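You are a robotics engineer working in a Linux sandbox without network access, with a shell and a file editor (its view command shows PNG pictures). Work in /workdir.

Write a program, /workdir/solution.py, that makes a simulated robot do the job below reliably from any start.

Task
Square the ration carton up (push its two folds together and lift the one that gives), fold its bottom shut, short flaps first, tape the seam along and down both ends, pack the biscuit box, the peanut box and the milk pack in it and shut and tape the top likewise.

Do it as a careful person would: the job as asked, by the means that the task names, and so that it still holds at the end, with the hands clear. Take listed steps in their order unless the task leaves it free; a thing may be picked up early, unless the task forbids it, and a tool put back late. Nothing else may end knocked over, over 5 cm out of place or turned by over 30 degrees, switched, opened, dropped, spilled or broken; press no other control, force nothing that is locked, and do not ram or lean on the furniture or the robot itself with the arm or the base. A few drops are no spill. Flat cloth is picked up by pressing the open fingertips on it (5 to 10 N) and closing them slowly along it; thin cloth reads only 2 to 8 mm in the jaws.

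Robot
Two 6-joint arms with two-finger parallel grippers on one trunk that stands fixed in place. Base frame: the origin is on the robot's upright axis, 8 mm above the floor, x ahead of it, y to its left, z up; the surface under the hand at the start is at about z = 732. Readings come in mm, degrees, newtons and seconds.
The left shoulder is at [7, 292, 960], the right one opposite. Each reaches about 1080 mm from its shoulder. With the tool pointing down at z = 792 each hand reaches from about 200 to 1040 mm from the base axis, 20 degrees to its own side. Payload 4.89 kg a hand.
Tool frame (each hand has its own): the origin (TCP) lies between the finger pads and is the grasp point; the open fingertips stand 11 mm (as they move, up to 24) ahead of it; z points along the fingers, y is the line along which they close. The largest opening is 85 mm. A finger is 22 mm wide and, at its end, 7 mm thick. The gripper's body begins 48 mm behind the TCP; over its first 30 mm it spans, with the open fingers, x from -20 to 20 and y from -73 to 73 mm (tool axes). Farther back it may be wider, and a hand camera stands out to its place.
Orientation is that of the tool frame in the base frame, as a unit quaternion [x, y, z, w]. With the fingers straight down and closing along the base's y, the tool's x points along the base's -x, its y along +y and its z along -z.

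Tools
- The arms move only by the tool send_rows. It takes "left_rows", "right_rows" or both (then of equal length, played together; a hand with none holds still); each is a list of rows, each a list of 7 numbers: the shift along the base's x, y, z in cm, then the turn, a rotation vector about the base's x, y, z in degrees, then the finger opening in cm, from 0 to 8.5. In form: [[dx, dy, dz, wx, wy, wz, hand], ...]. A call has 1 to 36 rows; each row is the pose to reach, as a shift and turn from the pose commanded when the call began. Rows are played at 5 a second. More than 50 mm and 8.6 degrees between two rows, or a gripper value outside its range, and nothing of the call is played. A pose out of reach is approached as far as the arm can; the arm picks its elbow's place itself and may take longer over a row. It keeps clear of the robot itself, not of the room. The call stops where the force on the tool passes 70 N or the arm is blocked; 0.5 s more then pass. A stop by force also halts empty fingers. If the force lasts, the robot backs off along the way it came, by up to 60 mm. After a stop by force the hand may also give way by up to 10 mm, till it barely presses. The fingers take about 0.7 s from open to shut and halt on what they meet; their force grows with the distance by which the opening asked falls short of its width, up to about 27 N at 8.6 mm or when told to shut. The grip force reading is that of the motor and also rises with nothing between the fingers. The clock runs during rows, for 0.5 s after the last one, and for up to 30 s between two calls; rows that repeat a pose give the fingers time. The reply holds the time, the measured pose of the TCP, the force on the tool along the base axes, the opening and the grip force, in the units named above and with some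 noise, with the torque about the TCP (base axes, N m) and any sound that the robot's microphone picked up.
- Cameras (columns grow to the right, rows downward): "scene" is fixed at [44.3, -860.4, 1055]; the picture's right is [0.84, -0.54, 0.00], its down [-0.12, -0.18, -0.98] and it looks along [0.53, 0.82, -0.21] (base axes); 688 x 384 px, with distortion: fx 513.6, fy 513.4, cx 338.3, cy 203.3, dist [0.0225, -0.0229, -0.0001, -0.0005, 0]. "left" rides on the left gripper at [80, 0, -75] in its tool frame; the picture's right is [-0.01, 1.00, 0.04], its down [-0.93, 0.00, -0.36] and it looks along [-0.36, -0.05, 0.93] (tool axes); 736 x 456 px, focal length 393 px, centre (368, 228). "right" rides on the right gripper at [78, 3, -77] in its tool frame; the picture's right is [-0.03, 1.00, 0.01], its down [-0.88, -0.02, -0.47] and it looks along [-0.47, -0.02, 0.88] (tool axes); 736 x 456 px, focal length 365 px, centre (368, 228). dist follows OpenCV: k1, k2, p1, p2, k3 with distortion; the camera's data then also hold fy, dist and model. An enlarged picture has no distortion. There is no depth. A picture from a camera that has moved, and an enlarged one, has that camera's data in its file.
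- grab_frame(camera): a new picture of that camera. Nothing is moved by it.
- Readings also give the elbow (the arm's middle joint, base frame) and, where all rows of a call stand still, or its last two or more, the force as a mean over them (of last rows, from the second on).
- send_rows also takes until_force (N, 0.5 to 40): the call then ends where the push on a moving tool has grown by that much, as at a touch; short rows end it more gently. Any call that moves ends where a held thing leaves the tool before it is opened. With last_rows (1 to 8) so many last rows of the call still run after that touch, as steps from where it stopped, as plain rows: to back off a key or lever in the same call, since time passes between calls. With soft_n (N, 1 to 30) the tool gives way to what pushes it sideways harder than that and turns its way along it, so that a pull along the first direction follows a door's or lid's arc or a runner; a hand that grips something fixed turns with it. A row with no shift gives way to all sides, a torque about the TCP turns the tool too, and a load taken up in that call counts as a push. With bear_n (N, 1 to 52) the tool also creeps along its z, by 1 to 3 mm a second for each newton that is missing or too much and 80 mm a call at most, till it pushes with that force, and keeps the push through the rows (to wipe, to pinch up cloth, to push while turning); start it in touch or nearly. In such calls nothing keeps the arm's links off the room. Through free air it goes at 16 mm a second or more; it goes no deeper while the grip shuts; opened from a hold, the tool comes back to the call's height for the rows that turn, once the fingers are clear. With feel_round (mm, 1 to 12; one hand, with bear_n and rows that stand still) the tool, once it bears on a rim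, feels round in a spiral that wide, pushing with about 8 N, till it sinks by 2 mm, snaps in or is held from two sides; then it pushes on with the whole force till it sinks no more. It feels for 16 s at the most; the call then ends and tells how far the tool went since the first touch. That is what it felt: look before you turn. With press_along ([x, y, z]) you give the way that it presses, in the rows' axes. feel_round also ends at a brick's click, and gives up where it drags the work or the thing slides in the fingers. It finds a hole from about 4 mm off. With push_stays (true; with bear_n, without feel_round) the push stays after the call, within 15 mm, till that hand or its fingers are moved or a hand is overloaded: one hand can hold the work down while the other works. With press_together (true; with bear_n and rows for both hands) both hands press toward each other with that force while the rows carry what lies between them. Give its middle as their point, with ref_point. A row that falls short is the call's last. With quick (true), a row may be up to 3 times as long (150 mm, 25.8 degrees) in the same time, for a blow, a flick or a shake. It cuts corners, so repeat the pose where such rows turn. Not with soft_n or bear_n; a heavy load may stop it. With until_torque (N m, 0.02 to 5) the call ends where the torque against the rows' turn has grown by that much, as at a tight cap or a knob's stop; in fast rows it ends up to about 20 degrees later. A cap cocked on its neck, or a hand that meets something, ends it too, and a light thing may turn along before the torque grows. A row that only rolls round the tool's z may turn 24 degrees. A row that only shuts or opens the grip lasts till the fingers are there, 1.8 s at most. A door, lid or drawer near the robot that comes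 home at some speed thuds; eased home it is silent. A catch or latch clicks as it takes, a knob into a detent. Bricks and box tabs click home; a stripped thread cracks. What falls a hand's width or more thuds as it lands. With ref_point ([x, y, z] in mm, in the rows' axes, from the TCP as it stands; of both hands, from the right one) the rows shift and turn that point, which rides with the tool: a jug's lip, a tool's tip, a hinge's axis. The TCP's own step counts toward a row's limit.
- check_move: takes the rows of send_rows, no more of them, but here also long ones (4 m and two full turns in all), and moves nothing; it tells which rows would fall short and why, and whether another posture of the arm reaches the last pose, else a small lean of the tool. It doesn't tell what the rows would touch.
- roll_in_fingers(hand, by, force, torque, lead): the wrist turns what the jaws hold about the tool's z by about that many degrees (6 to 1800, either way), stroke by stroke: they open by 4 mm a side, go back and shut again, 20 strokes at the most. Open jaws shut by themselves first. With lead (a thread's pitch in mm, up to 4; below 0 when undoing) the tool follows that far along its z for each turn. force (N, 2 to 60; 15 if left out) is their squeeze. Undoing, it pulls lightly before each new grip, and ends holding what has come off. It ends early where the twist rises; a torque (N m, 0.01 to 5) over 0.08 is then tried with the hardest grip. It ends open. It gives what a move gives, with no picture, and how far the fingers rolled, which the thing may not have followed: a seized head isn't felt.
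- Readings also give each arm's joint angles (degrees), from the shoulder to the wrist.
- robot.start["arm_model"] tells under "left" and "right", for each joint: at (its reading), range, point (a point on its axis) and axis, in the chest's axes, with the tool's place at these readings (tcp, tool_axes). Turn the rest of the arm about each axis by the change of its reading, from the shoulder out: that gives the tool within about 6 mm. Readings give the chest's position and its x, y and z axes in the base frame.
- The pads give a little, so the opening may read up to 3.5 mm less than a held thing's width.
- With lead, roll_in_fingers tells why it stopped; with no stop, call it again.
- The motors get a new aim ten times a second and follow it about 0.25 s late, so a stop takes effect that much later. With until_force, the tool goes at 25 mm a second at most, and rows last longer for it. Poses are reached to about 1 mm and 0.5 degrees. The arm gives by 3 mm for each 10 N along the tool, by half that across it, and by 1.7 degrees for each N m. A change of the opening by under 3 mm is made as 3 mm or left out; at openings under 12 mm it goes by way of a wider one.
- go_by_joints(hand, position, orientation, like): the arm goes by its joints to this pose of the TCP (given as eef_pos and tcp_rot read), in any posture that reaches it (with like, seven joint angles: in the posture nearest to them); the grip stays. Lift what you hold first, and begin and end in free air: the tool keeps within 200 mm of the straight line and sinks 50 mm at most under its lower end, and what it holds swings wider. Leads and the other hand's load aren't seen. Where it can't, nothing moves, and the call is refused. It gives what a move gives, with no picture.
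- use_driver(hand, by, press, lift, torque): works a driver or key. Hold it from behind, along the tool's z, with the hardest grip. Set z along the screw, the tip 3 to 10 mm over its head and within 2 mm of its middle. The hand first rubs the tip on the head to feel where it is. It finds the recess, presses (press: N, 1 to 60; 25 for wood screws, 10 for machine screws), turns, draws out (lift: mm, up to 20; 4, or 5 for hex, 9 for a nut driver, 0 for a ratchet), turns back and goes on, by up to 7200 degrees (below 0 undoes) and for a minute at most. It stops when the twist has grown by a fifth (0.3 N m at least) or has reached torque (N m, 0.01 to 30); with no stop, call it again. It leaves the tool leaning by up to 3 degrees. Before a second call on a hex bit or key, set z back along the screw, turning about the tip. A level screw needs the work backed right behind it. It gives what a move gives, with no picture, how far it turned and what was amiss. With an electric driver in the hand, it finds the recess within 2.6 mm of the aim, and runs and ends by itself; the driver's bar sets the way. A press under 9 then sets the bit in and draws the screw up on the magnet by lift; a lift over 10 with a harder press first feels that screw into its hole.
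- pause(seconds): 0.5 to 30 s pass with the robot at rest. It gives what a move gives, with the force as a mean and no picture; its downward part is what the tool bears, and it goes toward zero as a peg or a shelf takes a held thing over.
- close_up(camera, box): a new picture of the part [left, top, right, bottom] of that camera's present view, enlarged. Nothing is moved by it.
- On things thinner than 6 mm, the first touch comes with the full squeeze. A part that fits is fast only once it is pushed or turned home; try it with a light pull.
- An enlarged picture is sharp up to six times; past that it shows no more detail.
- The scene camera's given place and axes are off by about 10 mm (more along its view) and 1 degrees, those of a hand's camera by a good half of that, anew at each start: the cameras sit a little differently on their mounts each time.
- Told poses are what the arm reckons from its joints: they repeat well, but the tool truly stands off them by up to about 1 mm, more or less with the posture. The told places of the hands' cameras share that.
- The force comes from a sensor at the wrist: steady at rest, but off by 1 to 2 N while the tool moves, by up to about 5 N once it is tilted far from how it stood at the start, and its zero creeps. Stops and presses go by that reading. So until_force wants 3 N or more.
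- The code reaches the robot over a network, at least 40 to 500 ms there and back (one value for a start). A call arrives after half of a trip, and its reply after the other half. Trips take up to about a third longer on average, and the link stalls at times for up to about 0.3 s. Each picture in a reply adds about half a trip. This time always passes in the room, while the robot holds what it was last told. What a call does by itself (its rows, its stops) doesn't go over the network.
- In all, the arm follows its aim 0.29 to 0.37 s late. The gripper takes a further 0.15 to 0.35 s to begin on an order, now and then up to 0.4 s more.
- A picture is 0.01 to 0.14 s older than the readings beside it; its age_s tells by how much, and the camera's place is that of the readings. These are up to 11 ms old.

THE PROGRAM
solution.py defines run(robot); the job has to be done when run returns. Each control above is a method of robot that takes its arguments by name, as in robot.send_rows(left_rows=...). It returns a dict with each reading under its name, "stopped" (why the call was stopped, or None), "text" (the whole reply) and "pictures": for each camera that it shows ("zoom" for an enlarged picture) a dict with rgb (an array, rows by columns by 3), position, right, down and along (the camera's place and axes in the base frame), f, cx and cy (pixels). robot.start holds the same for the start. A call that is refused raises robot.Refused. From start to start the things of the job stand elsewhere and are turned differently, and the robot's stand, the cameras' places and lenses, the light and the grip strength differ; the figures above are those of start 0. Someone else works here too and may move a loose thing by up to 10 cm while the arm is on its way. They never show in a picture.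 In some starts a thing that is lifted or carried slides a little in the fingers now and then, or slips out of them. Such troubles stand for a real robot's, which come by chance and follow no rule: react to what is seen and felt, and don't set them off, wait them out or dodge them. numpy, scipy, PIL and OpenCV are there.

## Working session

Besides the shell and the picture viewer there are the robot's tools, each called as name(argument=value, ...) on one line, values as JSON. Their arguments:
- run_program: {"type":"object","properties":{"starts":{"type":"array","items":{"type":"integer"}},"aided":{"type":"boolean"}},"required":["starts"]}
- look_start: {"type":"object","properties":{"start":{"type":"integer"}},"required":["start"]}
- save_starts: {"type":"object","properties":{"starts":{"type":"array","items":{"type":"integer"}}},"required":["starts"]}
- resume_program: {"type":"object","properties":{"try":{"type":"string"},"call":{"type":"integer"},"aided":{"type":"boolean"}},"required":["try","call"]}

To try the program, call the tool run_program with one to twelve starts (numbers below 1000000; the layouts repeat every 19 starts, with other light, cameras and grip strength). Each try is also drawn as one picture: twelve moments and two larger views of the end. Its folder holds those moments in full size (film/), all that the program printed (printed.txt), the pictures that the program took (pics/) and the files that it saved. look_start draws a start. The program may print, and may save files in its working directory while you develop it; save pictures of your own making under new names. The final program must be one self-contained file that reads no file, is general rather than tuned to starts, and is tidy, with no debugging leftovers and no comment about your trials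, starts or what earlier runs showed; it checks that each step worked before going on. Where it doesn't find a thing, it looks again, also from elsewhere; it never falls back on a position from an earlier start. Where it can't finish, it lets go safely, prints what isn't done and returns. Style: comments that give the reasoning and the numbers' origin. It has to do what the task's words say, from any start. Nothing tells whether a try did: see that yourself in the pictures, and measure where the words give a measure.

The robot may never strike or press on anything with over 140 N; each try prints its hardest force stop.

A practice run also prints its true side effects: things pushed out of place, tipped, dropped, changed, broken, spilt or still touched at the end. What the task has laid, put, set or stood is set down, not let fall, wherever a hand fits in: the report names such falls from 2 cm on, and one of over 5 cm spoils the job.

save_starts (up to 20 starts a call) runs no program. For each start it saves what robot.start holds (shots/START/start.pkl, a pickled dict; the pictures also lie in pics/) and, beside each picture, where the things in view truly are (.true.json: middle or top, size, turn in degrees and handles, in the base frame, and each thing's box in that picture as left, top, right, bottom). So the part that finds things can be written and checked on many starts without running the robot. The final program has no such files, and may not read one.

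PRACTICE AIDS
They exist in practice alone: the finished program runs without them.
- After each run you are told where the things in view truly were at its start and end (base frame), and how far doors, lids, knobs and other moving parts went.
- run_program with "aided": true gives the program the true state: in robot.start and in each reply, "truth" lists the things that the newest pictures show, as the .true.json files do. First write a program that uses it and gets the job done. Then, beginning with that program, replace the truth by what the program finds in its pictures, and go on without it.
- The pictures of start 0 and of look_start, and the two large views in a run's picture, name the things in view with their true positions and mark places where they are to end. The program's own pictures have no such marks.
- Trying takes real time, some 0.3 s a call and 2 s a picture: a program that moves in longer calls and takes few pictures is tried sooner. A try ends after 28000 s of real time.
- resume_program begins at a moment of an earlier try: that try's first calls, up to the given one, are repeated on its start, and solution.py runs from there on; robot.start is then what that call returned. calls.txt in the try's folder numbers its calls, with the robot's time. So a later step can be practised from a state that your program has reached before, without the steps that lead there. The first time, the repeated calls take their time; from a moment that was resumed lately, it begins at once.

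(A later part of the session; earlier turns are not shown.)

```bash
cd /workdir && cat dev/mk.sh && wc -l src/* && cat dev/sum.sh
```

```text
#!/bin/bash
# mk.sh [stop]              -> solution.py with the dev tail (stops before that stage)
# mk.sh resume RUN STAGE [stop] -> the same, beginning from a saved state; prints the call number
# mk.sh final               -> the plain program
cd /workdir; cat src/*.py > solution.py
if [ "$1" != final ]; then
  cat dev/tail.py >> solution.py
  if [ "$1" = resume ]; then
    echo "_STATE='$(base64 -w0 runs/$2/state$(printf %02d $3).pkl)'" >> solution.py; grep "STAGE $3 " runs/$2/log.txt; shift 3
  fi
  [ -n "$1" ] && echo "_STOP=$1" >> solution.py
  [ -n "$2" ] && cat "$2" >> solution.py
fi
python3 -c "exec(open('solution.py').read())"
   260 src/a_geo.py
   238 src/b_paths.py
   372 src/c_plan.py
   377 src/d_vision.py
   239 src/e_hands.py
   202 src/f_scene.py
   623 src/g_job.py
  2311 total
#!/bin/bash
# sum.sh RUNPREFIX: troubles, moves, check refusals per try
for d in /workdir/runs/$1*; do echo "== $(basename $d) $(grep STAGE $d/log.txt | tail -1) $(grep -E ' t[0-9]+ ' $d/log.txt | tail -1 | cut -d' ' -f2) checks $(grep -c 'CHECK.*would' $d/log.txt)"; grep -E "PRINT [LN]|would meet|out of reach|bare True|False.*\]$|thud|left the tool" $d/log.txt | grep -v "CHECK\|run_tape.*left hand.*left the tool" | cut -c1-${W:-150} | head -${H:-8}; grep -A12 Traceback $d/printed.txt | tail -4; done
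```

```bash
cd /workdir && dev/mk.sh && cat dev/tail.py && cp -r src /tmp/src_070
```

```text
# ---- dev only: record views, trace calls, save the state at each stage
import pickle as _pk, time as _time, traceback as _tb, inspect as _ins, io as _io, base64 as _b64
_D={'views':[],'n':0,'truth':[],'T':{},'fits':[]}; _STATE=_NONE=None; _STOP=999
def _P(p): return '(%.1f %.1f %.1f %.1f)'%(*p[:3,3],yaw_of(p))
def _wrap(owner,name,after):
    old=owner[name] if isinstance(owner,dict) else getattr(owner,name)
    def new(*a,**k):
        r=old(*a,**k); after(r,*a,**k); return r
    if isinstance(owner,dict): owner[name]=new
    else: setattr(owner,name,new)
def _tag():
    return '/'.join([f.function for f in _ins.stack(0) if f.function not in('new','_tag','_view','_note','look','look_round','look_with_both','view','run','_run','<module>','note','move','<lambda>','<listcomp>','go','hover_both','_fit','_run_code','_run_module_as_main')][:3]).replace('travel/travel','T')
def _angles(T):
    T={t['name'].replace('ration carton ',''):t for t in T}; g=lambda n:'%d'%T[n]['now'] if n in T and 'now' in T[n] else '-'; c=T.get('ration carton')
    return 'W'+g('right wall')+' B '+' '.join(g(x+' bottom flap') for x in('left','right','front','back'))+' T '+' '.join(g(x+' top flap') for x in('left','right','front','back'))+(' C%s y%s t%s'%([int(x) for x in c['centre']],c['yaw'],c['tilt']) if c else '')+(' M%s'%((np.array(T['left wall']['centre'])+T['right wall']['centre'])/2) if 'left wall' in T and 'right wall' in T else '')
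def _note(r,s,reply):
    _D['n']+=1
    if reply.get('truth') and reply.get('pictures'):
        _D['truth'].append((_D['n'],reply['truth'])); a=_angles(reply['truth'])
        for t in reply['truth']:
            if 'carton' not in t['name'] and t['centre'][2]<900:
                c=(np.array(t['centre']),t.get('yaw'),t.get('tilt')); o=_D['T'].get(t['name'],c); _D['T'][t['name']]=c
                if norm(o[0]-c[0])>12: _LOG.write('%d = MOVED %s %s -> %s\n'%(_D['n'],t['name'],o,c))
        if a!=_D.get('a') and a.count('-')<14: _LOG.write('%d = %s\n'%(_D['n'],a)); _D['a']=a
    x=[l for l in reply['text'].split('\n') if l.startswith('stopped') or 'out of reach' in l or 'would meet' in l]
    if 'left_eef_pos' not in reply and not reply.get('pictures') and ('hand would' in reply['text'] or _D['n']<8): _say('CHECK',_tag(),reply['text'][:150].replace('\n',' | '))
    if 'left_eef_pos' in reply:
        F=lambda h:'(%.1f %.1f %.1f)'%tuple(s.force(h))
        _LOG.write('%d t%.0f %s L%s R%s g%.0f,%.0f w %.1f %.1f %s %s\n'%(_D['n'],reply['clock'],_tag(),F('left'),F('right'),reply['left_gripper_force'],reply['right_gripper_force'],s.width('left'),s.width('right'),reply.get('heard',''),[l.replace('the force on the tool changed by as much as was asked','touch').split('; the commanded')[0][:200] for l in x] or ''))
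def _view(v,s,hand): v.n=_D['n']; _D['views'].append(dict(n=_D['n'],hand=hand,tag=_tag(),balls=np.vstack([s.balls(h) for h in HANDS]),poses={h:s.pose(h) for h in HANDS},known=dict(_D['job'].scene.pose)))
def _say(*a): _LOG.write('%d # %s\n'%(_D['n'],' '.join(map(str,a))))
def _fit(r,views,shape,pose,*a,**k):
    if 'find' in _tag().split('/') or 'genexpr' in _tag(): return
    _say('fit',_tag(),_P(r[0]),np.round(r[1],1),'%.2f'%r[2],'from',_P(pose) if np.ndim(pose) else '')
    _D['fits'].append(dict(n=_D['n'],tag=_tag(),views=[v.n for v in views],solids=[(c,apply(r[0],q)) for c,q in shape.solids(*r[1])],pose=r[0],sizes=r[1],support=r[2],start=pose))
_wrap(Hands,'note',_note); _wrap(Hands,'view',_view); _wrap(globals(),'settle',_fit); _wrap(globals(),'find',_fit)
_wrap(globals(),'spot',lambda r,*a,**k:_say('spot',_tag(),_P(r[0]),'%.2f'%r[1]))
_wrap(Job,'way',lambda r,s,n:_say('way',n,r,'%.0f'%s.steps[n].best(s.carton,s.scene.obstacles('carton'))[0]))
_wrap(globals(),'plan_erecting',lambda r,*a:_say('plan A %.0f'%r[0],_P(r[1])))
_wrap(globals(),'plan_work',lambda r,*a:_say('plan B %.0f'%r[0],_P(r[1])))
_wrap(globals(),'plan_packing',lambda r,*a:'best' in _tag() or 'choose' in _tag() or _say('plan pick %.0f'%r[0],r[1]))
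_wrap(globals(),'plan_filling',lambda r,*a:_say('plan C %.0f'%r[0],_P(r[1][-1]) if r[1] else 'stay'))
_wrap(Scene,'looks_bare',lambda r,*a:_say('tape bare',r))
_wrap(Job,'run_tape',lambda r,*a:_say('tape heard',r))
_wrap(Scene,'still_there',lambda r,s,n,h:_say('still',n,_tag(),'%.2f'%r))
_print=print
def print(*a,**k):
    _print(*a,**k)
    if '_LOG' in globals(): _say('PRINT',*a)
_wrap(Scene,'set_table',lambda r,s,h:_say('table %.1f'%h))
_wrap(globals(),'fit_held_gun',lambda r,v,t,g:_say('held gun',np.round(apply(g@inv(r[0]),[ROLLER])-ROLLER,1),'%.2f'%r[1]))

_cs=carton_shape
def carton_shape(*a):
    s=_cs(*a); s.args=a; return s
_oe=on_end_shape
def on_end_shape(*a):
    s=_oe(*a); s.args=a; return s
def _named(): return {**globals(),**{n+'+'*k:f for n in FACES for k,f in enumerate(FACES[n])}}
class _Save(_pk.Pickler):
    def persistent_id(s,o):
        if o is _D['job'].hands.robot: return ('robot',)
        if o is not None and o is _D['job'].scene.calibration: return ('name','_NONE')
        if isinstance(o,Shape) and hasattr(o,'args'): return ('shape',tuple(map(float,o.args)))
        if isinstance(o,(type,Shape)):
            for k,v in _named().items():
                if v is o and k!='Rotation': return ('name',k)
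class _Load(_pk.Unpickler):
    def persistent_load(s,p): return s.robot if p[0]=='robot' else (carton_shape if len(p[1])>1 else on_end_shape)(*p[1]) if p[0]=='shape' else _named()[p[1]]
def _steps(job):
    job.steps={'spread':SPREADING,**closing_steps(RIM_INVERTED if _D['first']<9 else RIM_UPRIGHT),**(erecting_steps(job.order) if job.order else {})}
_stages=Job.stages; _init=Job.__init__
def _new_init(job,robot):
    _init(job,robot); _D['job']=job; _D['first']=0
    if _STATE:
        u=_Load(_io.BytesIO(_b64.b64decode(_STATE))); u.robot=robot; _D['first'],_D['n'],d=u.load()
        for k in('hands','scene'): d[k].__dict__={**getattr(job,k).__dict__,**d[k].__dict__}
        job.__dict__.update(d); _steps(job); job.hands.reading={**job.hands.reading,**robot.start}
def _new_stages(job):
    def wrapped(k,name,f):
        def new():
            if _D['n']>950: raise KeyboardInterrupt
            if _D.get('k')==k: return f()
            _D['k']=k
            job.hands.reading={a:b for a,b in job.hands.reading.items() if a not in('pictures','truth','arm_model','text')}
            _Save(open('state%02d.pkl'%k,'wb')).dump((k,_D['n'],{a:b for a,b in job.__dict__.items() if a!='steps'}))
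            _say('STAGE',k,name)
            if k>=_STOP: raise KeyboardInterrupt
            f()
        return name,new
    return [wrapped(k,*s) for k,s in enumerate(_stages(job))][_D['first']:]
Job.__init__=_new_init; Job.stages=_new_stages
_run=run
def run(robot):
    global _LOG
    _LOG=open('log.txt','w',buffering=1); t=_time.time()
    try: _run(robot)
    except KeyboardInterrupt: pass
    except Exception: _tb.print_exc()
    job=_D.pop('job'); h,s=job.hands,job.scene
    _D.update(casts={k:c.casts for k,c in h.cameras.items()},error={k:c.error for k,c in h.cameras.items()},pose=s.pose,sizes=s.sizes)
    _pk.dump(_D,open('views.pkl','wb')); print('real',round(_time.time()-t))
```

```bash
cd /workdir && cat src/g_job.py
```

```text
# -------------------------------------------------------------------------------------- the job

SET_TIME = 10.0             # a crease held for that long keeps about 60 % of its bend
# The goods are squeezed by so many mm, for some 10 N. From 7.5 mm on a light box is crushed, and under 3.5 mm it may
# be too: the jaws then don't count it as held, and drive on.
SQUEEZE = 5.5
TRIES = 4


class Job:
    def __init__(self, robot):
        self.hands = Hands(robot)
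        self.scene = Scene(self.hands)
        self.steps = {"spread": SPREADING}
        self.bench = self.order = self.work_place = self.turning = None
        self.held = None            # the name of what a hand holds, that hand, and its path for putting it back
        self.gun_place = None       # where the gun lies between two uses
        self.gun_home = None        # where it belongs, if it had to be towed from there
        self.slots = {}             # where each of the goods that are not packed yet is to go
        self.strips = {RIM_INVERTED: 0, RIM_UPRIGHT: 0}

    def stages(self):
        return [("find the things", self.find_things),
                ("square the carton up", self.square_up),
                ("stand it bottom up", self.stand_up),
                ("slide it to where there is room", lambda: self.slide_to_work(RIM_INVERTED)),
                ("fold the bottom's short flaps", lambda: self.fold_short(RIM_INVERTED)),
                ("fold the bottom's long flaps", lambda: self.fold_long(RIM_INVERTED)),
                ("tape the bottom", lambda: self.tape(RIM_INVERTED)),
                ("tip the carton onto its end", self.tip_over),
                ("set it upright", self.set_upright),
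                ("slide it clear of the goods", self.assign_slots),
                ("open its top", self.spread),
                ("pack the biscuit box", lambda: self.pack("biscuit box")),
                ("pack the peanut box", lambda: self.pack("peanut box")),
                ("pack the milk pack", lambda: self.pack("milk pack")),
                ("slide the full carton to where there is room", lambda: self.slide_to_work(RIM_UPRIGHT)),
                ("fold the top's short flaps", lambda: self.fold_short(RIM_UPRIGHT)),
                ("fold the top's long flaps", lambda: self.fold_long(RIM_UPRIGHT)),
                ("tape the top", lambda: self.tape(RIM_UPRIGHT)),
                ("put the tape gun back", self.return_gun),
                ("take the hands away", lambda: self.scene.travel(PARKED))]

    def persist(self, stage):
        """After a mishap, let go, put things in order and begin the stage anew."""
        for attempt in range(TRIES):
            try:
                if attempt and self.bench:
                    self.put_in_order()
                return stage()
            except Trouble as trouble:
                print(f"Letting go, because {trouble}.")
                self.let_go()
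                if attempt == TRIES - 1:
                    raise

    def let_go(self):
        """Take the hands apart and up out of the work, and put back what is held."""
        hands, scene = self.hands, self.scene
        line = (hands.aim["right"] - hands.aim["left"])[:3, 3] * (1, 1, 0)
        parted = [shift(*side * line / norm(line)) @ hands.aim[hand] for hand, side in zip(HANDS, (-20, 20))]
        with contextlib.suppress(Trouble):
            if self.held and not len(hands.load[self.held[1]]):
                (name, hand, _), self.held = self.held, None
                scene.keep(name, place(*hands.aim[hand][:2, 3], scene.table, 0), scene.sizes[name])
                scene.fallen.add(name)
            for hand in HANDS:
                if hands.width(hand) > hands.opening[hand] + 1 and not len(hands.load[hand]):
                    hands.grip(hand, hands.width(hand) + 16)
            if all(pose[2, 3] < scene.table + 220 for pose in parted):
                hands.move(HANDS, [parted], speed=60)
            for hand in HANDS:
                balls = hands.tool(hand)
                rise = scene.table + 2 * SPAN + 15 - (apply(hands.aim[hand], balls[:, :3])[:, 2] - balls[:, 3]).min()
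                if rise > 0:
                    with contextlib.suppress(Trouble):
                        hands.move(hand, [shift(z=rise) @ hands.aim[hand]], speed=100)
            if self.held:
                self.put_back()
            scene.travel(PARKED)

    def put_in_order(self):
        scene = self.scene
        if self.held:
            self.put_back()
        scene.locate_carton()
        if "gun" in scene.fallen:   # it is heavy enough to have pushed the leaflet along
            scene.find_leaflet([], scene.pose["leaflet"][:3, 3] - 220 * X)
            scene.find_again("gun")
        if scene.shapes["gun"] in GUN_ON_EDGE:
            self.tip_gun()
        if scene.shapes["gun"] in GUN_ON_EDGE:
            raise Trouble("the gun still stands on its edge")
        if self.gun_place is not None and (scene.shapes["gun"] is not GUN or apart(scene.pose["gun"], self.gun_place, 30, 15)):
            self.fetch_gun()

    @property
    def carton(self):
        return self.scene.pose["carton"]

    def best(self, step):
        return self.steps[step].best(self.carton, self.scene.obstacles("carton"))

    def way(self, step):
        return self.best(step)[1]

    def hover(self, name, goals, opening=SHUT):
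        """Bring the hands to the poses that goals() gives for a thing, and see that it has stayed meanwhile."""
        scene, wanted = self.scene, 0.3 if name == "carton" else 0.5
        for _ in range(3):
            scene.travel(goals(), opening=opening)
            support, before = scene.still_there(name, [hand for hand, pose in goals().items() if pose is not PARKED[hand]]), scene.pose[name]
            if support > wanted:
                return
            scene.find_again(name)
            if apart(scene.pose[name], before, 20, 10):
                break
            wanted = support - 0.12     # it is there, and only shows poorly from so near
        raise Trouble(f"the {name} has moved")

    def hover_both(self, poses, opening=SHUT):
        self.hover("carton", lambda: dict(zip(HANDS, self.carton @ poses())), opening)

    def push_between(self):
        """How hard the hands press toward each other, but for the sensors' zero."""
        line = (self.hands.aim["right"] - self.hands.aim["left"])[:3, 3]
        return (self.hands.force("right") - self.hands.force("left")) @ line / norm(line) / 2

    # Erecting

    def find_things(self):
        self.scene.survey()
        self.scene.locate_carton()
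        self.bench = self.scene.bench()

    def drag_flat(self, route):
        """Slide the flat carton along a route under the fingertips."""
        if not route:
            return
        hands = self.hands
        grip = plan_drag(route, self.scene.obstacles("carton"))
        self.hover_both(lambda: shift(z=70) @ grip)
        hands.move(HANDS, [self.carton @ shift(z=12) @ grip], speed=120)
        for hand, pose in zip(HANDS, self.carton @ shift(z=-8) @ grip):
            if not hands.touch(hand, pose):
                raise Trouble("the flat carton was not felt")
        pressed = inv(self.carton) @ shift(z=-2.5) @ np.array([hands.aim[hand] for hand in HANDS])
        hands.move(HANDS, [self.carton @ pressed], hold=1)
        hands.move(HANDS, [pose @ pressed for pose, in refine([[pose] for pose in route], 20, 4)], speed=100, hold=1)
        hands.move(HANDS, [route[-1] @ shift(z=50) @ pressed], speed=120)
        self.scene.keep_carton(FLAT, route[-1])
        self.scene.locate_carton()

    def square_up(self):
        hands = self.hands
        self.order = 1 if self.carton[1, 0] < 0 else -1
        self.steps.update(erecting_steps(self.order))
        for _ in range(2):          # it lags a little behind the fingers, so a tight place may take a second drag
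            self.drag_flat(plan_erecting(self.bench, self.carton, self.order, self.scene.obstacles("carton"))[2]["slide"])
            if min(self.best("square")[0], self.best("stand")[0]) > 0:
                break
        aside = shift(y=self.way("square")[0])
        self.hover_both(lambda: aside @ fold_grip(-14, 70)[::self.order])

        # The fingers' edges have to meet the folds to a millimetre, so each hand feels for the table.
        hands.move(HANDS, [self.carton @ aside @ fold_grip(-14, 8)[::self.order]], speed=100, hold=1)
        if not any([hands.touch(hand, shift(z=-22) @ hands.aim[hand]) for hand in HANDS]):
            raise Trouble("the table was not felt")
        felt = [apply(hands.pose(hand), [(PAD, 0, tip_ahead(SHUT))])[0, 2] for hand in HANDS]
        if np.ptp(felt) > 4.5 and max(felt) > self.scene.table + 4:
            raise Trouble("a finger came down on something")
        if np.ptp(felt) > 3:        # the lower one is beyond the table's edge
            felt = [max(felt)] * 2
        self.scene.set_table(np.mean(felt))
        self.bench.height = self.scene.table
        own = np.array([shift(z=height - np.mean(felt)) for height in felt])

        def go(path, **options):
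            hands.move(HANDS, own @ self.carton @ aside @ np.array(path)[:, ::self.order], **options)

        go([fold_grip(-14), fold_grip(-4)], speed=50, hold=1)
        zero = self.push_between()
        go([fold_grip(9)], speed=15, hold=1)
        if self.push_between() - zero < 8:
            raise Trouble("the folds were not felt")
        go([opened_to(angle) for angle in (5, 10, 20, 30, 40)], speed=80, hold=1)
        if self.push_between() - zero > 30:
            raise Trouble("the fold did not give")
        # Bent to 135 degrees, as far as they go, the creases spring back to square.
        go([opened_to(angle) for angle in (*range(50, 131, 10), 135)], speed=80, hold=2)
        hands.wait(SET_TIME)
        go([opened_to(angle) for angle in (125, 115, 105, 95, 88)] + off_folds(), speed=80)
        self.scene.keep_carton(TUBE, self.carton)
        self.scene.locate_carton(FLAT)
        if self.scene.shapes["carton"] is FLAT or abs(self.scene.sizes["carton"][0] - 90) > 12:
            raise Trouble("the carton did not stay square")

    # Moving the carton

    def roll(self, parts, outcome, goal):
        """One quarter turn between the two hands, from above the walls to above them again at the goal."""
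        hands, scene, before = self.hands, self.scene, self.scene.shapes["carton"]
        self.hover_both(lambda: parts[0][0], SQUEEZE_OPENING)
        way = np.array([blend(self.carton, goal, min(k / 9, 1)) for k in range(len(parts[2]))])[:, None]
        approach, squeeze, carry, leave = [frame @ np.array(part) for frame, part in zip((self.carton, self.carton, way, goal), parts)]
        hands.move(HANDS, approach, speed=120, hold=2)
        zero = self.push_between()
        line = (squeeze[0, 1] - squeeze[0, 0])[:3, 3]
        tighter = np.array([shift(*side * line / norm(line)) for side in (1.5, -1.5)])
        for _ in range(5):
            hands.move(HANDS, squeeze, speed=50, hold=2)
            if self.push_between() - zero > 10:
                break
            squeeze, carry = tighter @ squeeze, tighter @ carry
        else:
            raise Trouble("the carton was not felt between the hands")
        try:
            # Fingers that the load has pried apart count as losing their hold when they spring back, unless they are opening.
            hands.move(HANDS, carry, speed=150, hold=2, opening=SQUEEZE_OPENING + 4, carrying=True)
            hands.move(HANDS, leave, speed=60)
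        except Trouble:             # it may have fallen either way
            self.let_go()
        scene.keep_carton(outcome, goal)
        scene.locate_carton(before)
        if scene.shapes["carton"] is before:
            raise Trouble("the carton did not turn")

    def stand_up(self):
        parts = quarter_turn(END, TUBE_PROFILE, -1, *self.way("stand"))
        self.roll([np.array(part)[:, ::self.order] for part in parts], carton_shape(RIM_INVERTED, 0, 0), self.carton)

    def tip_over(self):
        self.steps["over"] = turning_step((0, 1), (1, -1))
        self.turning = self.way("over")
        self.roll(turn_over_parts(0, *self.turning), on_end_shape(self.turning[0]), self.work_place)

    def set_upright(self):
        self.steps["upright"] = turning_step([1], self.turning[:1])
        self.roll(turn_over_parts(1, *self.way("upright")), carton_shape(RIM_UPRIGHT, 0, 0), self.work_place)

    def pull(self, route, rim):
        """Slide the standing carton along a route by one of its upright flaps."""
        if not route:
            return
        hands, scene = self.hands, self.scene
        hand, pinch = plan_pinch(route, rim, scene.obstacles("carton"))
        self.hover("carton", lambda: {**PARKED, hand: self.carton @ shift(z=60) @ pinch}, 40)
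        hands.move(hand, [self.carton @ pinch], speed=100)
        hands.grip(hand, SHUT)
        if not 1.5 < hands.width(hand) < 8:
            raise Trouble("the flap was not gripped")
        # The table's drag skews an untaped carton; a few fading swings let it spring square again.
        turned = wrap(yaw_of(route[2]) - yaw_of(route[0]))
        swings = [route[-1] @ turn(Z, np.sign(turned) * angle) for angle in (12, -9, 6, -3, 0) if abs(turned) > 30]
        hands.move(hand, [pose @ pinch for pose, in refine([[pose] for pose in route + swings], 20, 8)], speed=90, hold=2)
        hands.grip(hand, 40)
        hands.move(hand, [route[-1] @ shift(z=60) @ pinch], speed=120)
        scene.keep_carton(scene.shapes["carton"], route[-1])
        scene.locate_carton()
        if apart(self.carton, route[-1], 25, 12):
            raise Trouble("the carton did not follow the hand")

    def slide_to_work(self, rim):
        scene = self.scene
        if rim == RIM_INVERTED:
            for name in FACES:
                scene.glance(name)
            self.ready_gun()
        room, _, ways = plan_work(self.bench, self.carton, rim, scene.obstacles("carton"))
        if room < -25:
            raise Trouble("there is no room to work on the carton")
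        self.pull(ways["slide"], rim)
        self.steps.update(closing_steps(rim))
        self.work_place, shape = facing(self.carton), scene.shapes["carton"]
        scene.keep_carton(shape, self.work_place, (scene.sizes["carton"][0], *shape.sizes[1:]))

    def filling_route(self, slots):
        goods = [(self.scene.blocks[name][0], end) for name, end in slots.items()]
        return plan_filling(self.bench, self.carton, goods, self.scene.obstacles("carton"))

    def assign_slots(self):
        """A box goes to each end, and the tall pack last between them."""
        choices = [dict(zip(GOODS, (end, -end, 0))) for end in (1, -1)]
        (_, route), self.slots = max(((self.filling_route(slots), slots) for slots in choices),
                                     key=lambda plan: plan[0][0] - 12 * bool(plan[0][1]))
        self.pull(route, RIM_UPRIGHT)

    # Folding

    def fold_short(self, rim):
< truncated lines 291-326 >
...)
        self.hands.move(HANDS, self.carton @ np.array([at(70), at(50), at(30), shift(z=60) @ at(30)]), speed=100)
        self.scene.keep_carton(carton_shape(RIM_UPRIGHT, 0, -52), self.carton)
        self.scene.locate_carton()

    # Handling the gun and the goods

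    def take(self, name, hand, grip, width, margin, squeezes):
        """Grip a thing of that width. The fingers come open by a margin more, and shut to each of the
        squeezes less until they hold it with 5 N."""
        hands, scene = self.hands, self.scene
        self.hover(name, lambda: {**PARKED, hand: shift(z=OVER[name == "gun"]) @ scene.pose[name] @ grip}, width + margin)
        if hands.move(hand, [scene.pose[name] @ grip], speed=25, hold=2, until_force=5):
            raise Trouble(f"the fingers came down on the {name}")
        for squeeze in squeezes:
            hands.grip(hand, max(width + 4, hands.opening[hand]))       # they make no step under 3 mm
            hands.grip(hand, width - squeeze)
            if hands.squeeze(hand) > 5:
                break
        if not hands.opening[hand] + 0.5 < hands.width(hand) or abs(hands.width(hand) - width) > 6:
            raise Trouble(f"the {name} was not gripped")
        del scene.blocks[name]

    def hold(self, name, hand, grip, balls, way_back):
        """Note what a hand holds. The grip and the balls are in the thing's frame; the way back ends just over the table."""
        self.held = (name, hand, way_back)
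        self.hands.load[hand] = np.c_[apply(inv(grip), balls[:, :3]), balls[:, 3]]

    def release(self, margin):
        hand, self.held = self.held[1], None
        self.hands.load[hand] = NOTHING
        self.hands.grip(hand, self.hands.width(hand) + margin)

    def put_back(self):
        hands, scene, (name, hand, path) = self.hands, self.scene, self.held
        scene.travel({**PARKED, hand: path[0]})
        with contextlib.suppress(OutOfReach):       # a little off its place it lies just as well
            hands.move(hand, path, speed=120, spin=30)
        with contextlib.suppress(OutOfReach):
            hands.touch(hand, shift(z=-40) @ path[-1], 7 if name == "gun" else 5)
        self.release(28 if name == "gun" else 18)
        scene.keep(name, self.gun_place.copy() if name == "gun" else scene.pose[name], scene.sizes[name])
        hands.move(hand, [shift(z=OVER[name == "gun"]) @ hands.aim[hand]], speed=120)

    def tip_gun(self):
        """Lay a gun that has come to stand on its edge flat."""
        hands, scene, seen = self.hands, self.scene, self.scene.pose["gun"]
        path = plan_tipping(seen, scene.shapes["gun"].lie, scene.obstacles("gun"))
        self.take("gun", "right", inv(seen) @ path[1], HANDLE_SIZE[2], 25, [3])
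        scene.keep("gun", seen)
        scene.fallen.add("gun")
        hands.move("right", path[2:-1], spin=20, hold=1)
        hands.grip("right", HANDLE_SIZE[2] + 25)
        hands.move("right", path[-1:], speed=40)
        scene.find_again("gun")

    def fetch_gun(self):
        """Bring a fallen gun back to its place and onto its plate. In a light grip on its butt it swings
        nose down, whichever side was up; a hard grip then keeps it so."""
        hands, scene, seen = self.hands, self.scene, self.scene.pose["gun"]
        hanging, hoisting, laying = plan_fetching(seen, scene.shapes["gun"].lie, self.gun_place, scene.obstacles("gun"))
        self.take("gun", "right", inv(seen) @ hoisting[1], HANDLE_SIZE[1], 29, [2])
        self.hold("gun", "right", hanging, GUN_BALLS, laying)
        scene.shapes["gun"] = GUN
        hands.move("right", hoisting[2:], speed=80, hold=3)
        hands.grip("right", SHUT)
        self.put_back()
        if not scene.locate("gun", self.gun_place):
            scene.fallen.add("gun")
            raise Trouble("the gun did not come to lie on its plate")

    def tow(self, route, grip):
        """Slide the lying gun along a route by its handle."""
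        hands, scene = self.hands, self.scene
        self.take("gun", "right", grip, HANDLE_SIZE[1], 29, [HANDLE_SIZE[1]])
        scene.keep("gun", route[-1], scene.sizes["gun"])
        hands.move("right", [shift(z=1) @ pose @ grip for pose, in refine([[pose] for pose in route], 20, 8)], speed=80, spin=25, hold=2)
        hands.grip("right", HANDLE_SIZE[1] + 29)
        hands.move("right", [shift(z=OVER[1]) @ route[-1] @ grip], speed=120)
        scene.find_again("gun")
        if apart(scene.pose["gun"], route[-1], 25, 15):
            raise Trouble("the gun did not follow the hand")

    def rake(self):
        """Swing the butt of a gun that lies beyond the fingertips toward the arm, with the tall pack for a longer finger."""
        hands, scene, name = self.hands, self.scene, "milk pack"
        if name not in scene.blocks:
            raise Trouble("the tape gun is out of reach")
        scene.find_again(name)
        grip, path, gun = plan_raking(scene.pose["gun"], scene.blocks[name][0], scene.obstacles("gun", name))
        self.pick_up(name, "right", grip)
        scene.travel({"right": path[0]})
        hands.move("right", path, speed=25, hold=2, until_force=6)
        hands.move("right", [shift(z=60) @ hands.aim["right"]], speed=80)
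        scene.keep("gun", gun, scene.sizes["gun"])
        self.put_back()
        scene.find_again("gun")

    def ready_gun(self):
        """Tow a gun that lies too near to the arm or too far from it to where it can be picked up."""
        def plan():
            return plan_readying(scene.pose["gun"], scene.obstacles("gun"))

        scene = self.scene
        if gun_reach(scene.pose["gun"]) > 0:
            return
        if self.gun_home is None:
            self.gun_home = scene.pose["gun"]
        room, way = plan()
        if room < -8:
            self.rake()
            room, way = plan()
        if room < -8:
            raise Trouble("the tape gun is out of reach")
        self.gun_place = None
        self.tow(*way)

    def return_gun(self):
        if self.gun_home is not None:
            self.gun_place = None
            self.scene.find_again("gun")
            route, grip = plan_returning(self.scene.pose["gun"], self.gun_home, self.scene.obstacles("gun"))
            if route:
                self.tow(route, grip)

    def pick_up(self, name, hand, grip):
        """Take one of the goods and lift it clear of the others."""
        size = self.scene.sizes[name]
        self.take(name, hand, grip, abs(grip[:2, 1]) @ size[:2], 16, (SQUEEZE, SQUEEZE + 2.5))
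        way_back = [shift(z=height) @ self.hands.aim[hand] for height in (LIFT, 25)]
        self.hold(name, hand, grip, np.array([(x * size[0] / 3, 0, 25, 32) for x in (-1, 0, 1)]), way_back)
        self.hands.move(hand, way_back[:1], speed=120)

    def nudge(self, name):
        """Drag a box into the open under a fingertip; the pad holds it better than the table does."""
        hands, scene = self.hands, self.scene
        hand, on, route = plan_nudge(self.bench, scene.blocks[name][0], self.slots[name], self.carton, self.around(name))
        self.hover(name, lambda: {**PARKED, hand: shift(z=OVER[0]) @ route[0] @ on})
        hands.move(hand, [shift(z=15) @ route[0] @ on], speed=80)
        if not hands.touch(hand, shift(z=-8) @ route[0] @ on):
            raise Trouble(f"the {name} was not felt")
        on = inv(route[0]) @ shift(z=-1) @ hands.aim[hand]
        hands.move(hand, [pose @ on for pose in route] + [shift(z=OVER[0]) @ route[-1] @ on], speed=50)
        scene.keep(name, route[-1], scene.sizes[name])

    def around(self, name):
        return self.scene.obstacles(name, "carton") + opened_carton(self.carton)

    def pack(self, name):
        def plan():
            scene.find_again(name)
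            return plan_packing(scene.blocks[name][0], self.slots[name], self.carton, self.around(name))

        hands, scene = self.hands, self.scene
        if name in scene.fallen and scene.lies_in_carton(name):
            scene.fallen.remove(name)
            del self.slots[name], scene.blocks[name]
        if name not in self.slots:
            return
        # It may have come to lie under a flap or against a neighbour.
        room, hand, grip, placing = plan()
        if room < -4:
            self.pull(self.filling_route(self.slots)[1], RIM_UPRIGHT)
            room, hand, grip, placing = plan()
        if room < -4 and scene.sizes[name][2] < 60:
            self.nudge(name)
            room, hand, grip, placing = plan()

        placing = self.carton @ placing
        self.pick_up(name, hand, grip)
        scene.travel({hand: shift(z=OVER_SLOT) @ placing})
        hands.move(hand, [shift(z=150) @ placing], speed=80)
        if hands.move(hand, [shift(z=32) @ placing], speed=25, until_force=4.5):
            raise Trouble(f"the {name} caught on its way in")
        if not hands.touch(hand, shift(z=-28) @ placing):
            raise Trouble(f"the {name} did not meet the carton's floor")
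        self.release(18)
        del self.slots[name]
        hands.move(hand, [shift(z=OVER_SLOT) @ placing], speed=100)
        scene.locate_carton()

    # Taping

    def tape(self, rim):
        """A strip that was heard to unwind all along counts unless bare card is seen; a second one always does."""
        if not self.strips[rim]:
            self.lay_strip(rim)
        if self.strips[rim] < 2 and self.scene.looks_bare(rim):
            self.lay_strip(rim)

    def hold_gun(self, grip):
        way_back = shift(z=5) @ np.array(gun_raising(self.gun_place, grip, self.scene.obstacles())[::-1])
        self.hold("gun", "right", grip, GUN_BALLS, way_back)

    def lay_strip(self, rim):
        hands, scene, grip = self.hands, self.scene, GUN_GRIP
        scene.find_again("gun")
        self.ready_gun()
        self.take("gun", "right", grip, HANDLE_SIZE[1], 29, [HANDLE_SIZE[1]])
        if self.gun_place is None:
            self.gun_place = scene.pose["gun"]
        self.hold_gun(grip)
        hands.move("right", gun_raising(scene.pose["gun"], grip, scene.obstacles()), spin=42)

        # The roller has to run within 10 mm of the seam, so the other camera sees how the gun sits now.
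        way, yaw = self.way("tape start"), yaw_of(self.carton)
        scene.travel({**PARKED, "right": shift(z=30) @ self.carton @ tape_start(rim, way[-1])[0] @ grip})
        roll = apply(hands.pose("right") @ inv(grip), [(40, -20, 28)])[0]
        views = [scene.look(left=(roll, (yaw + side, 65, 290, yaw + side)))[0] for side in (-45, -5)]
        grip, support = fit_held_gun(views, hands.pose("right"), grip)
        if support < 0.25:
            raise Trouble("the gun does not sit right in the fingers")
        self.hold_gun(grip)

        unwound = all(self.run_tape(rim, grip, *way))
        self.strips[rim] += unwound
        self.put_back()
        scene.locate_carton()
        if not unwound:
            raise Trouble("the tape did not unwind all along")

    def run_tape(self, rim, grip, along, azimuth, tilt, elevation):
        """Lay one strip up the far end, along the seam and down the near end, and cut it. Tells for each
        of the three whether tape was heard to unwind."""
        hands, scene, carton, top = self.hands, self.scene, self.carton, top_of(rim)
        ahead, width, heard = carton[:3, 0], hands.width("right"), []

        def at(*guns):
            return [carton @ gun @ grip for gun in guns]

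        def onward(forward, up=0.0):
            return [shift(*forward * ahead + up * Z) @ hands.aim["right"]]

        def lean(end, zero, height, angle, force=ON_END):
            """Ask for more force on an end till enough is felt or the fingers yield, and tell how much that took."""
            for _ in range(4):
                hands.move("right", at(gun_on(end, height, angle, force)), speed=25, hold=3)
                felt = end * (hands.force("right") - zero) @ ahead
                if felt > (2.2 if hands.width("right") > width + 0.6 else 5.2):
                    return force
                force += min(ON_END - felt, 5)
            raise Trouble("the roller did not bear on the carton's end")

        def check():
            if hands.width("right") > width + 4:
                raise Trouble("the roller caught on an edge")

        # The left hand holds both long flaps down, until enough tape is laid to do that.
        scene.travel({"left": carton @ straddle(rim, along, azimuth, tilt, -75)}, opening=OPEN)
        hands.move("left", [carton @ straddle(rim, along, azimuth, tilt, 12)], speed=60, hold=2)
        hands.move("right", at(*tape_start(rim, elevation)), speed=100, hold=3)
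        hands.hear("rip")
        lean(-1, hands.force("right"), top - TAB, elevation)
        hands.move("right", onward(0, TAB - 4), speed=25)
        heard.append(hands.hear("rip") > 0)
        # Pressed down on the very edge the roller would slip back, so it clears that by a hair.
        hands.move("right", at(*[gun_at(x - END, top + z, elevation) for x, z in ((-2, 5), (0, 14), (6, 13), (13, 11))]),
                   speed=25, hold=2)
        check()
        hands.press("right", onward(0), ON_SEAM, -Z)
        hands.press("right", onward(HANDOVER + END - 13), ON_SEAM, -Z)
        check()

        hands.move("left", [carton @ straddle(rim, along, azimuth, tilt, -50)], speed=60)
        scene.keep_carton(carton_shape(rim, 90, 90), carton)
        scene.travel({"left": PARKED["left"]})
        hands.press("right", onward(END - 13 - HANDOVER), ON_SEAM, -Z)
        hands.move("right", onward(22), speed=25)
        check()
        heard.append(hands.hear("rip") > 3)

        # The gun leans over for the near end only beyond the edge: leaning, it gives too much to get past it.
        along, tilt, low = self.way("tape end")
        hands.move("right", at(*[gun_at(AT_WALL + 6, top + 8, angle) for angle in np.linspace(elevation, low, 11)],
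                               gun_at(AT_WALL + 6, top - 7, low)), speed=80)
        scene.travel({"left": carton @ steady(rim, along, tilt, -30)})
        hands.move("left", [carton @ steady(rim, along, tilt, 10)], speed=30, hold=3)
        zero = hands.force("right")
        force = lean(1, zero, top - 7, low)
        # The push fades as the roller runs down, so it bears harder as far as the blade allows.
        lean(1, zero, top - TAB, low, force + (4 if low < BLADE_CLEAR else 1))
        check()
        heard.append(hands.hear("rip") > 0)
        hands.move("right", at(*[gun_on(1, top - TAB, angle, 5) for angle in np.arange(low + 3, CUT + 1, 3)]), speed=60, hold=2)
        hands.move("right", at(*tape_end(rim)), speed=100)
        hands.move("left", [carton @ steady(rim, along, tilt, -40)], speed=60)
        return heard


def run(robot):
    job = Job(robot)
    stages = job.stages()
    for number, (_, stage) in enumerate(stages):
        try:
            job.persist(stage)
        except Trouble:
            print("Not done:", "; ".join(name for name, _ in stages[number:]))
            return
```

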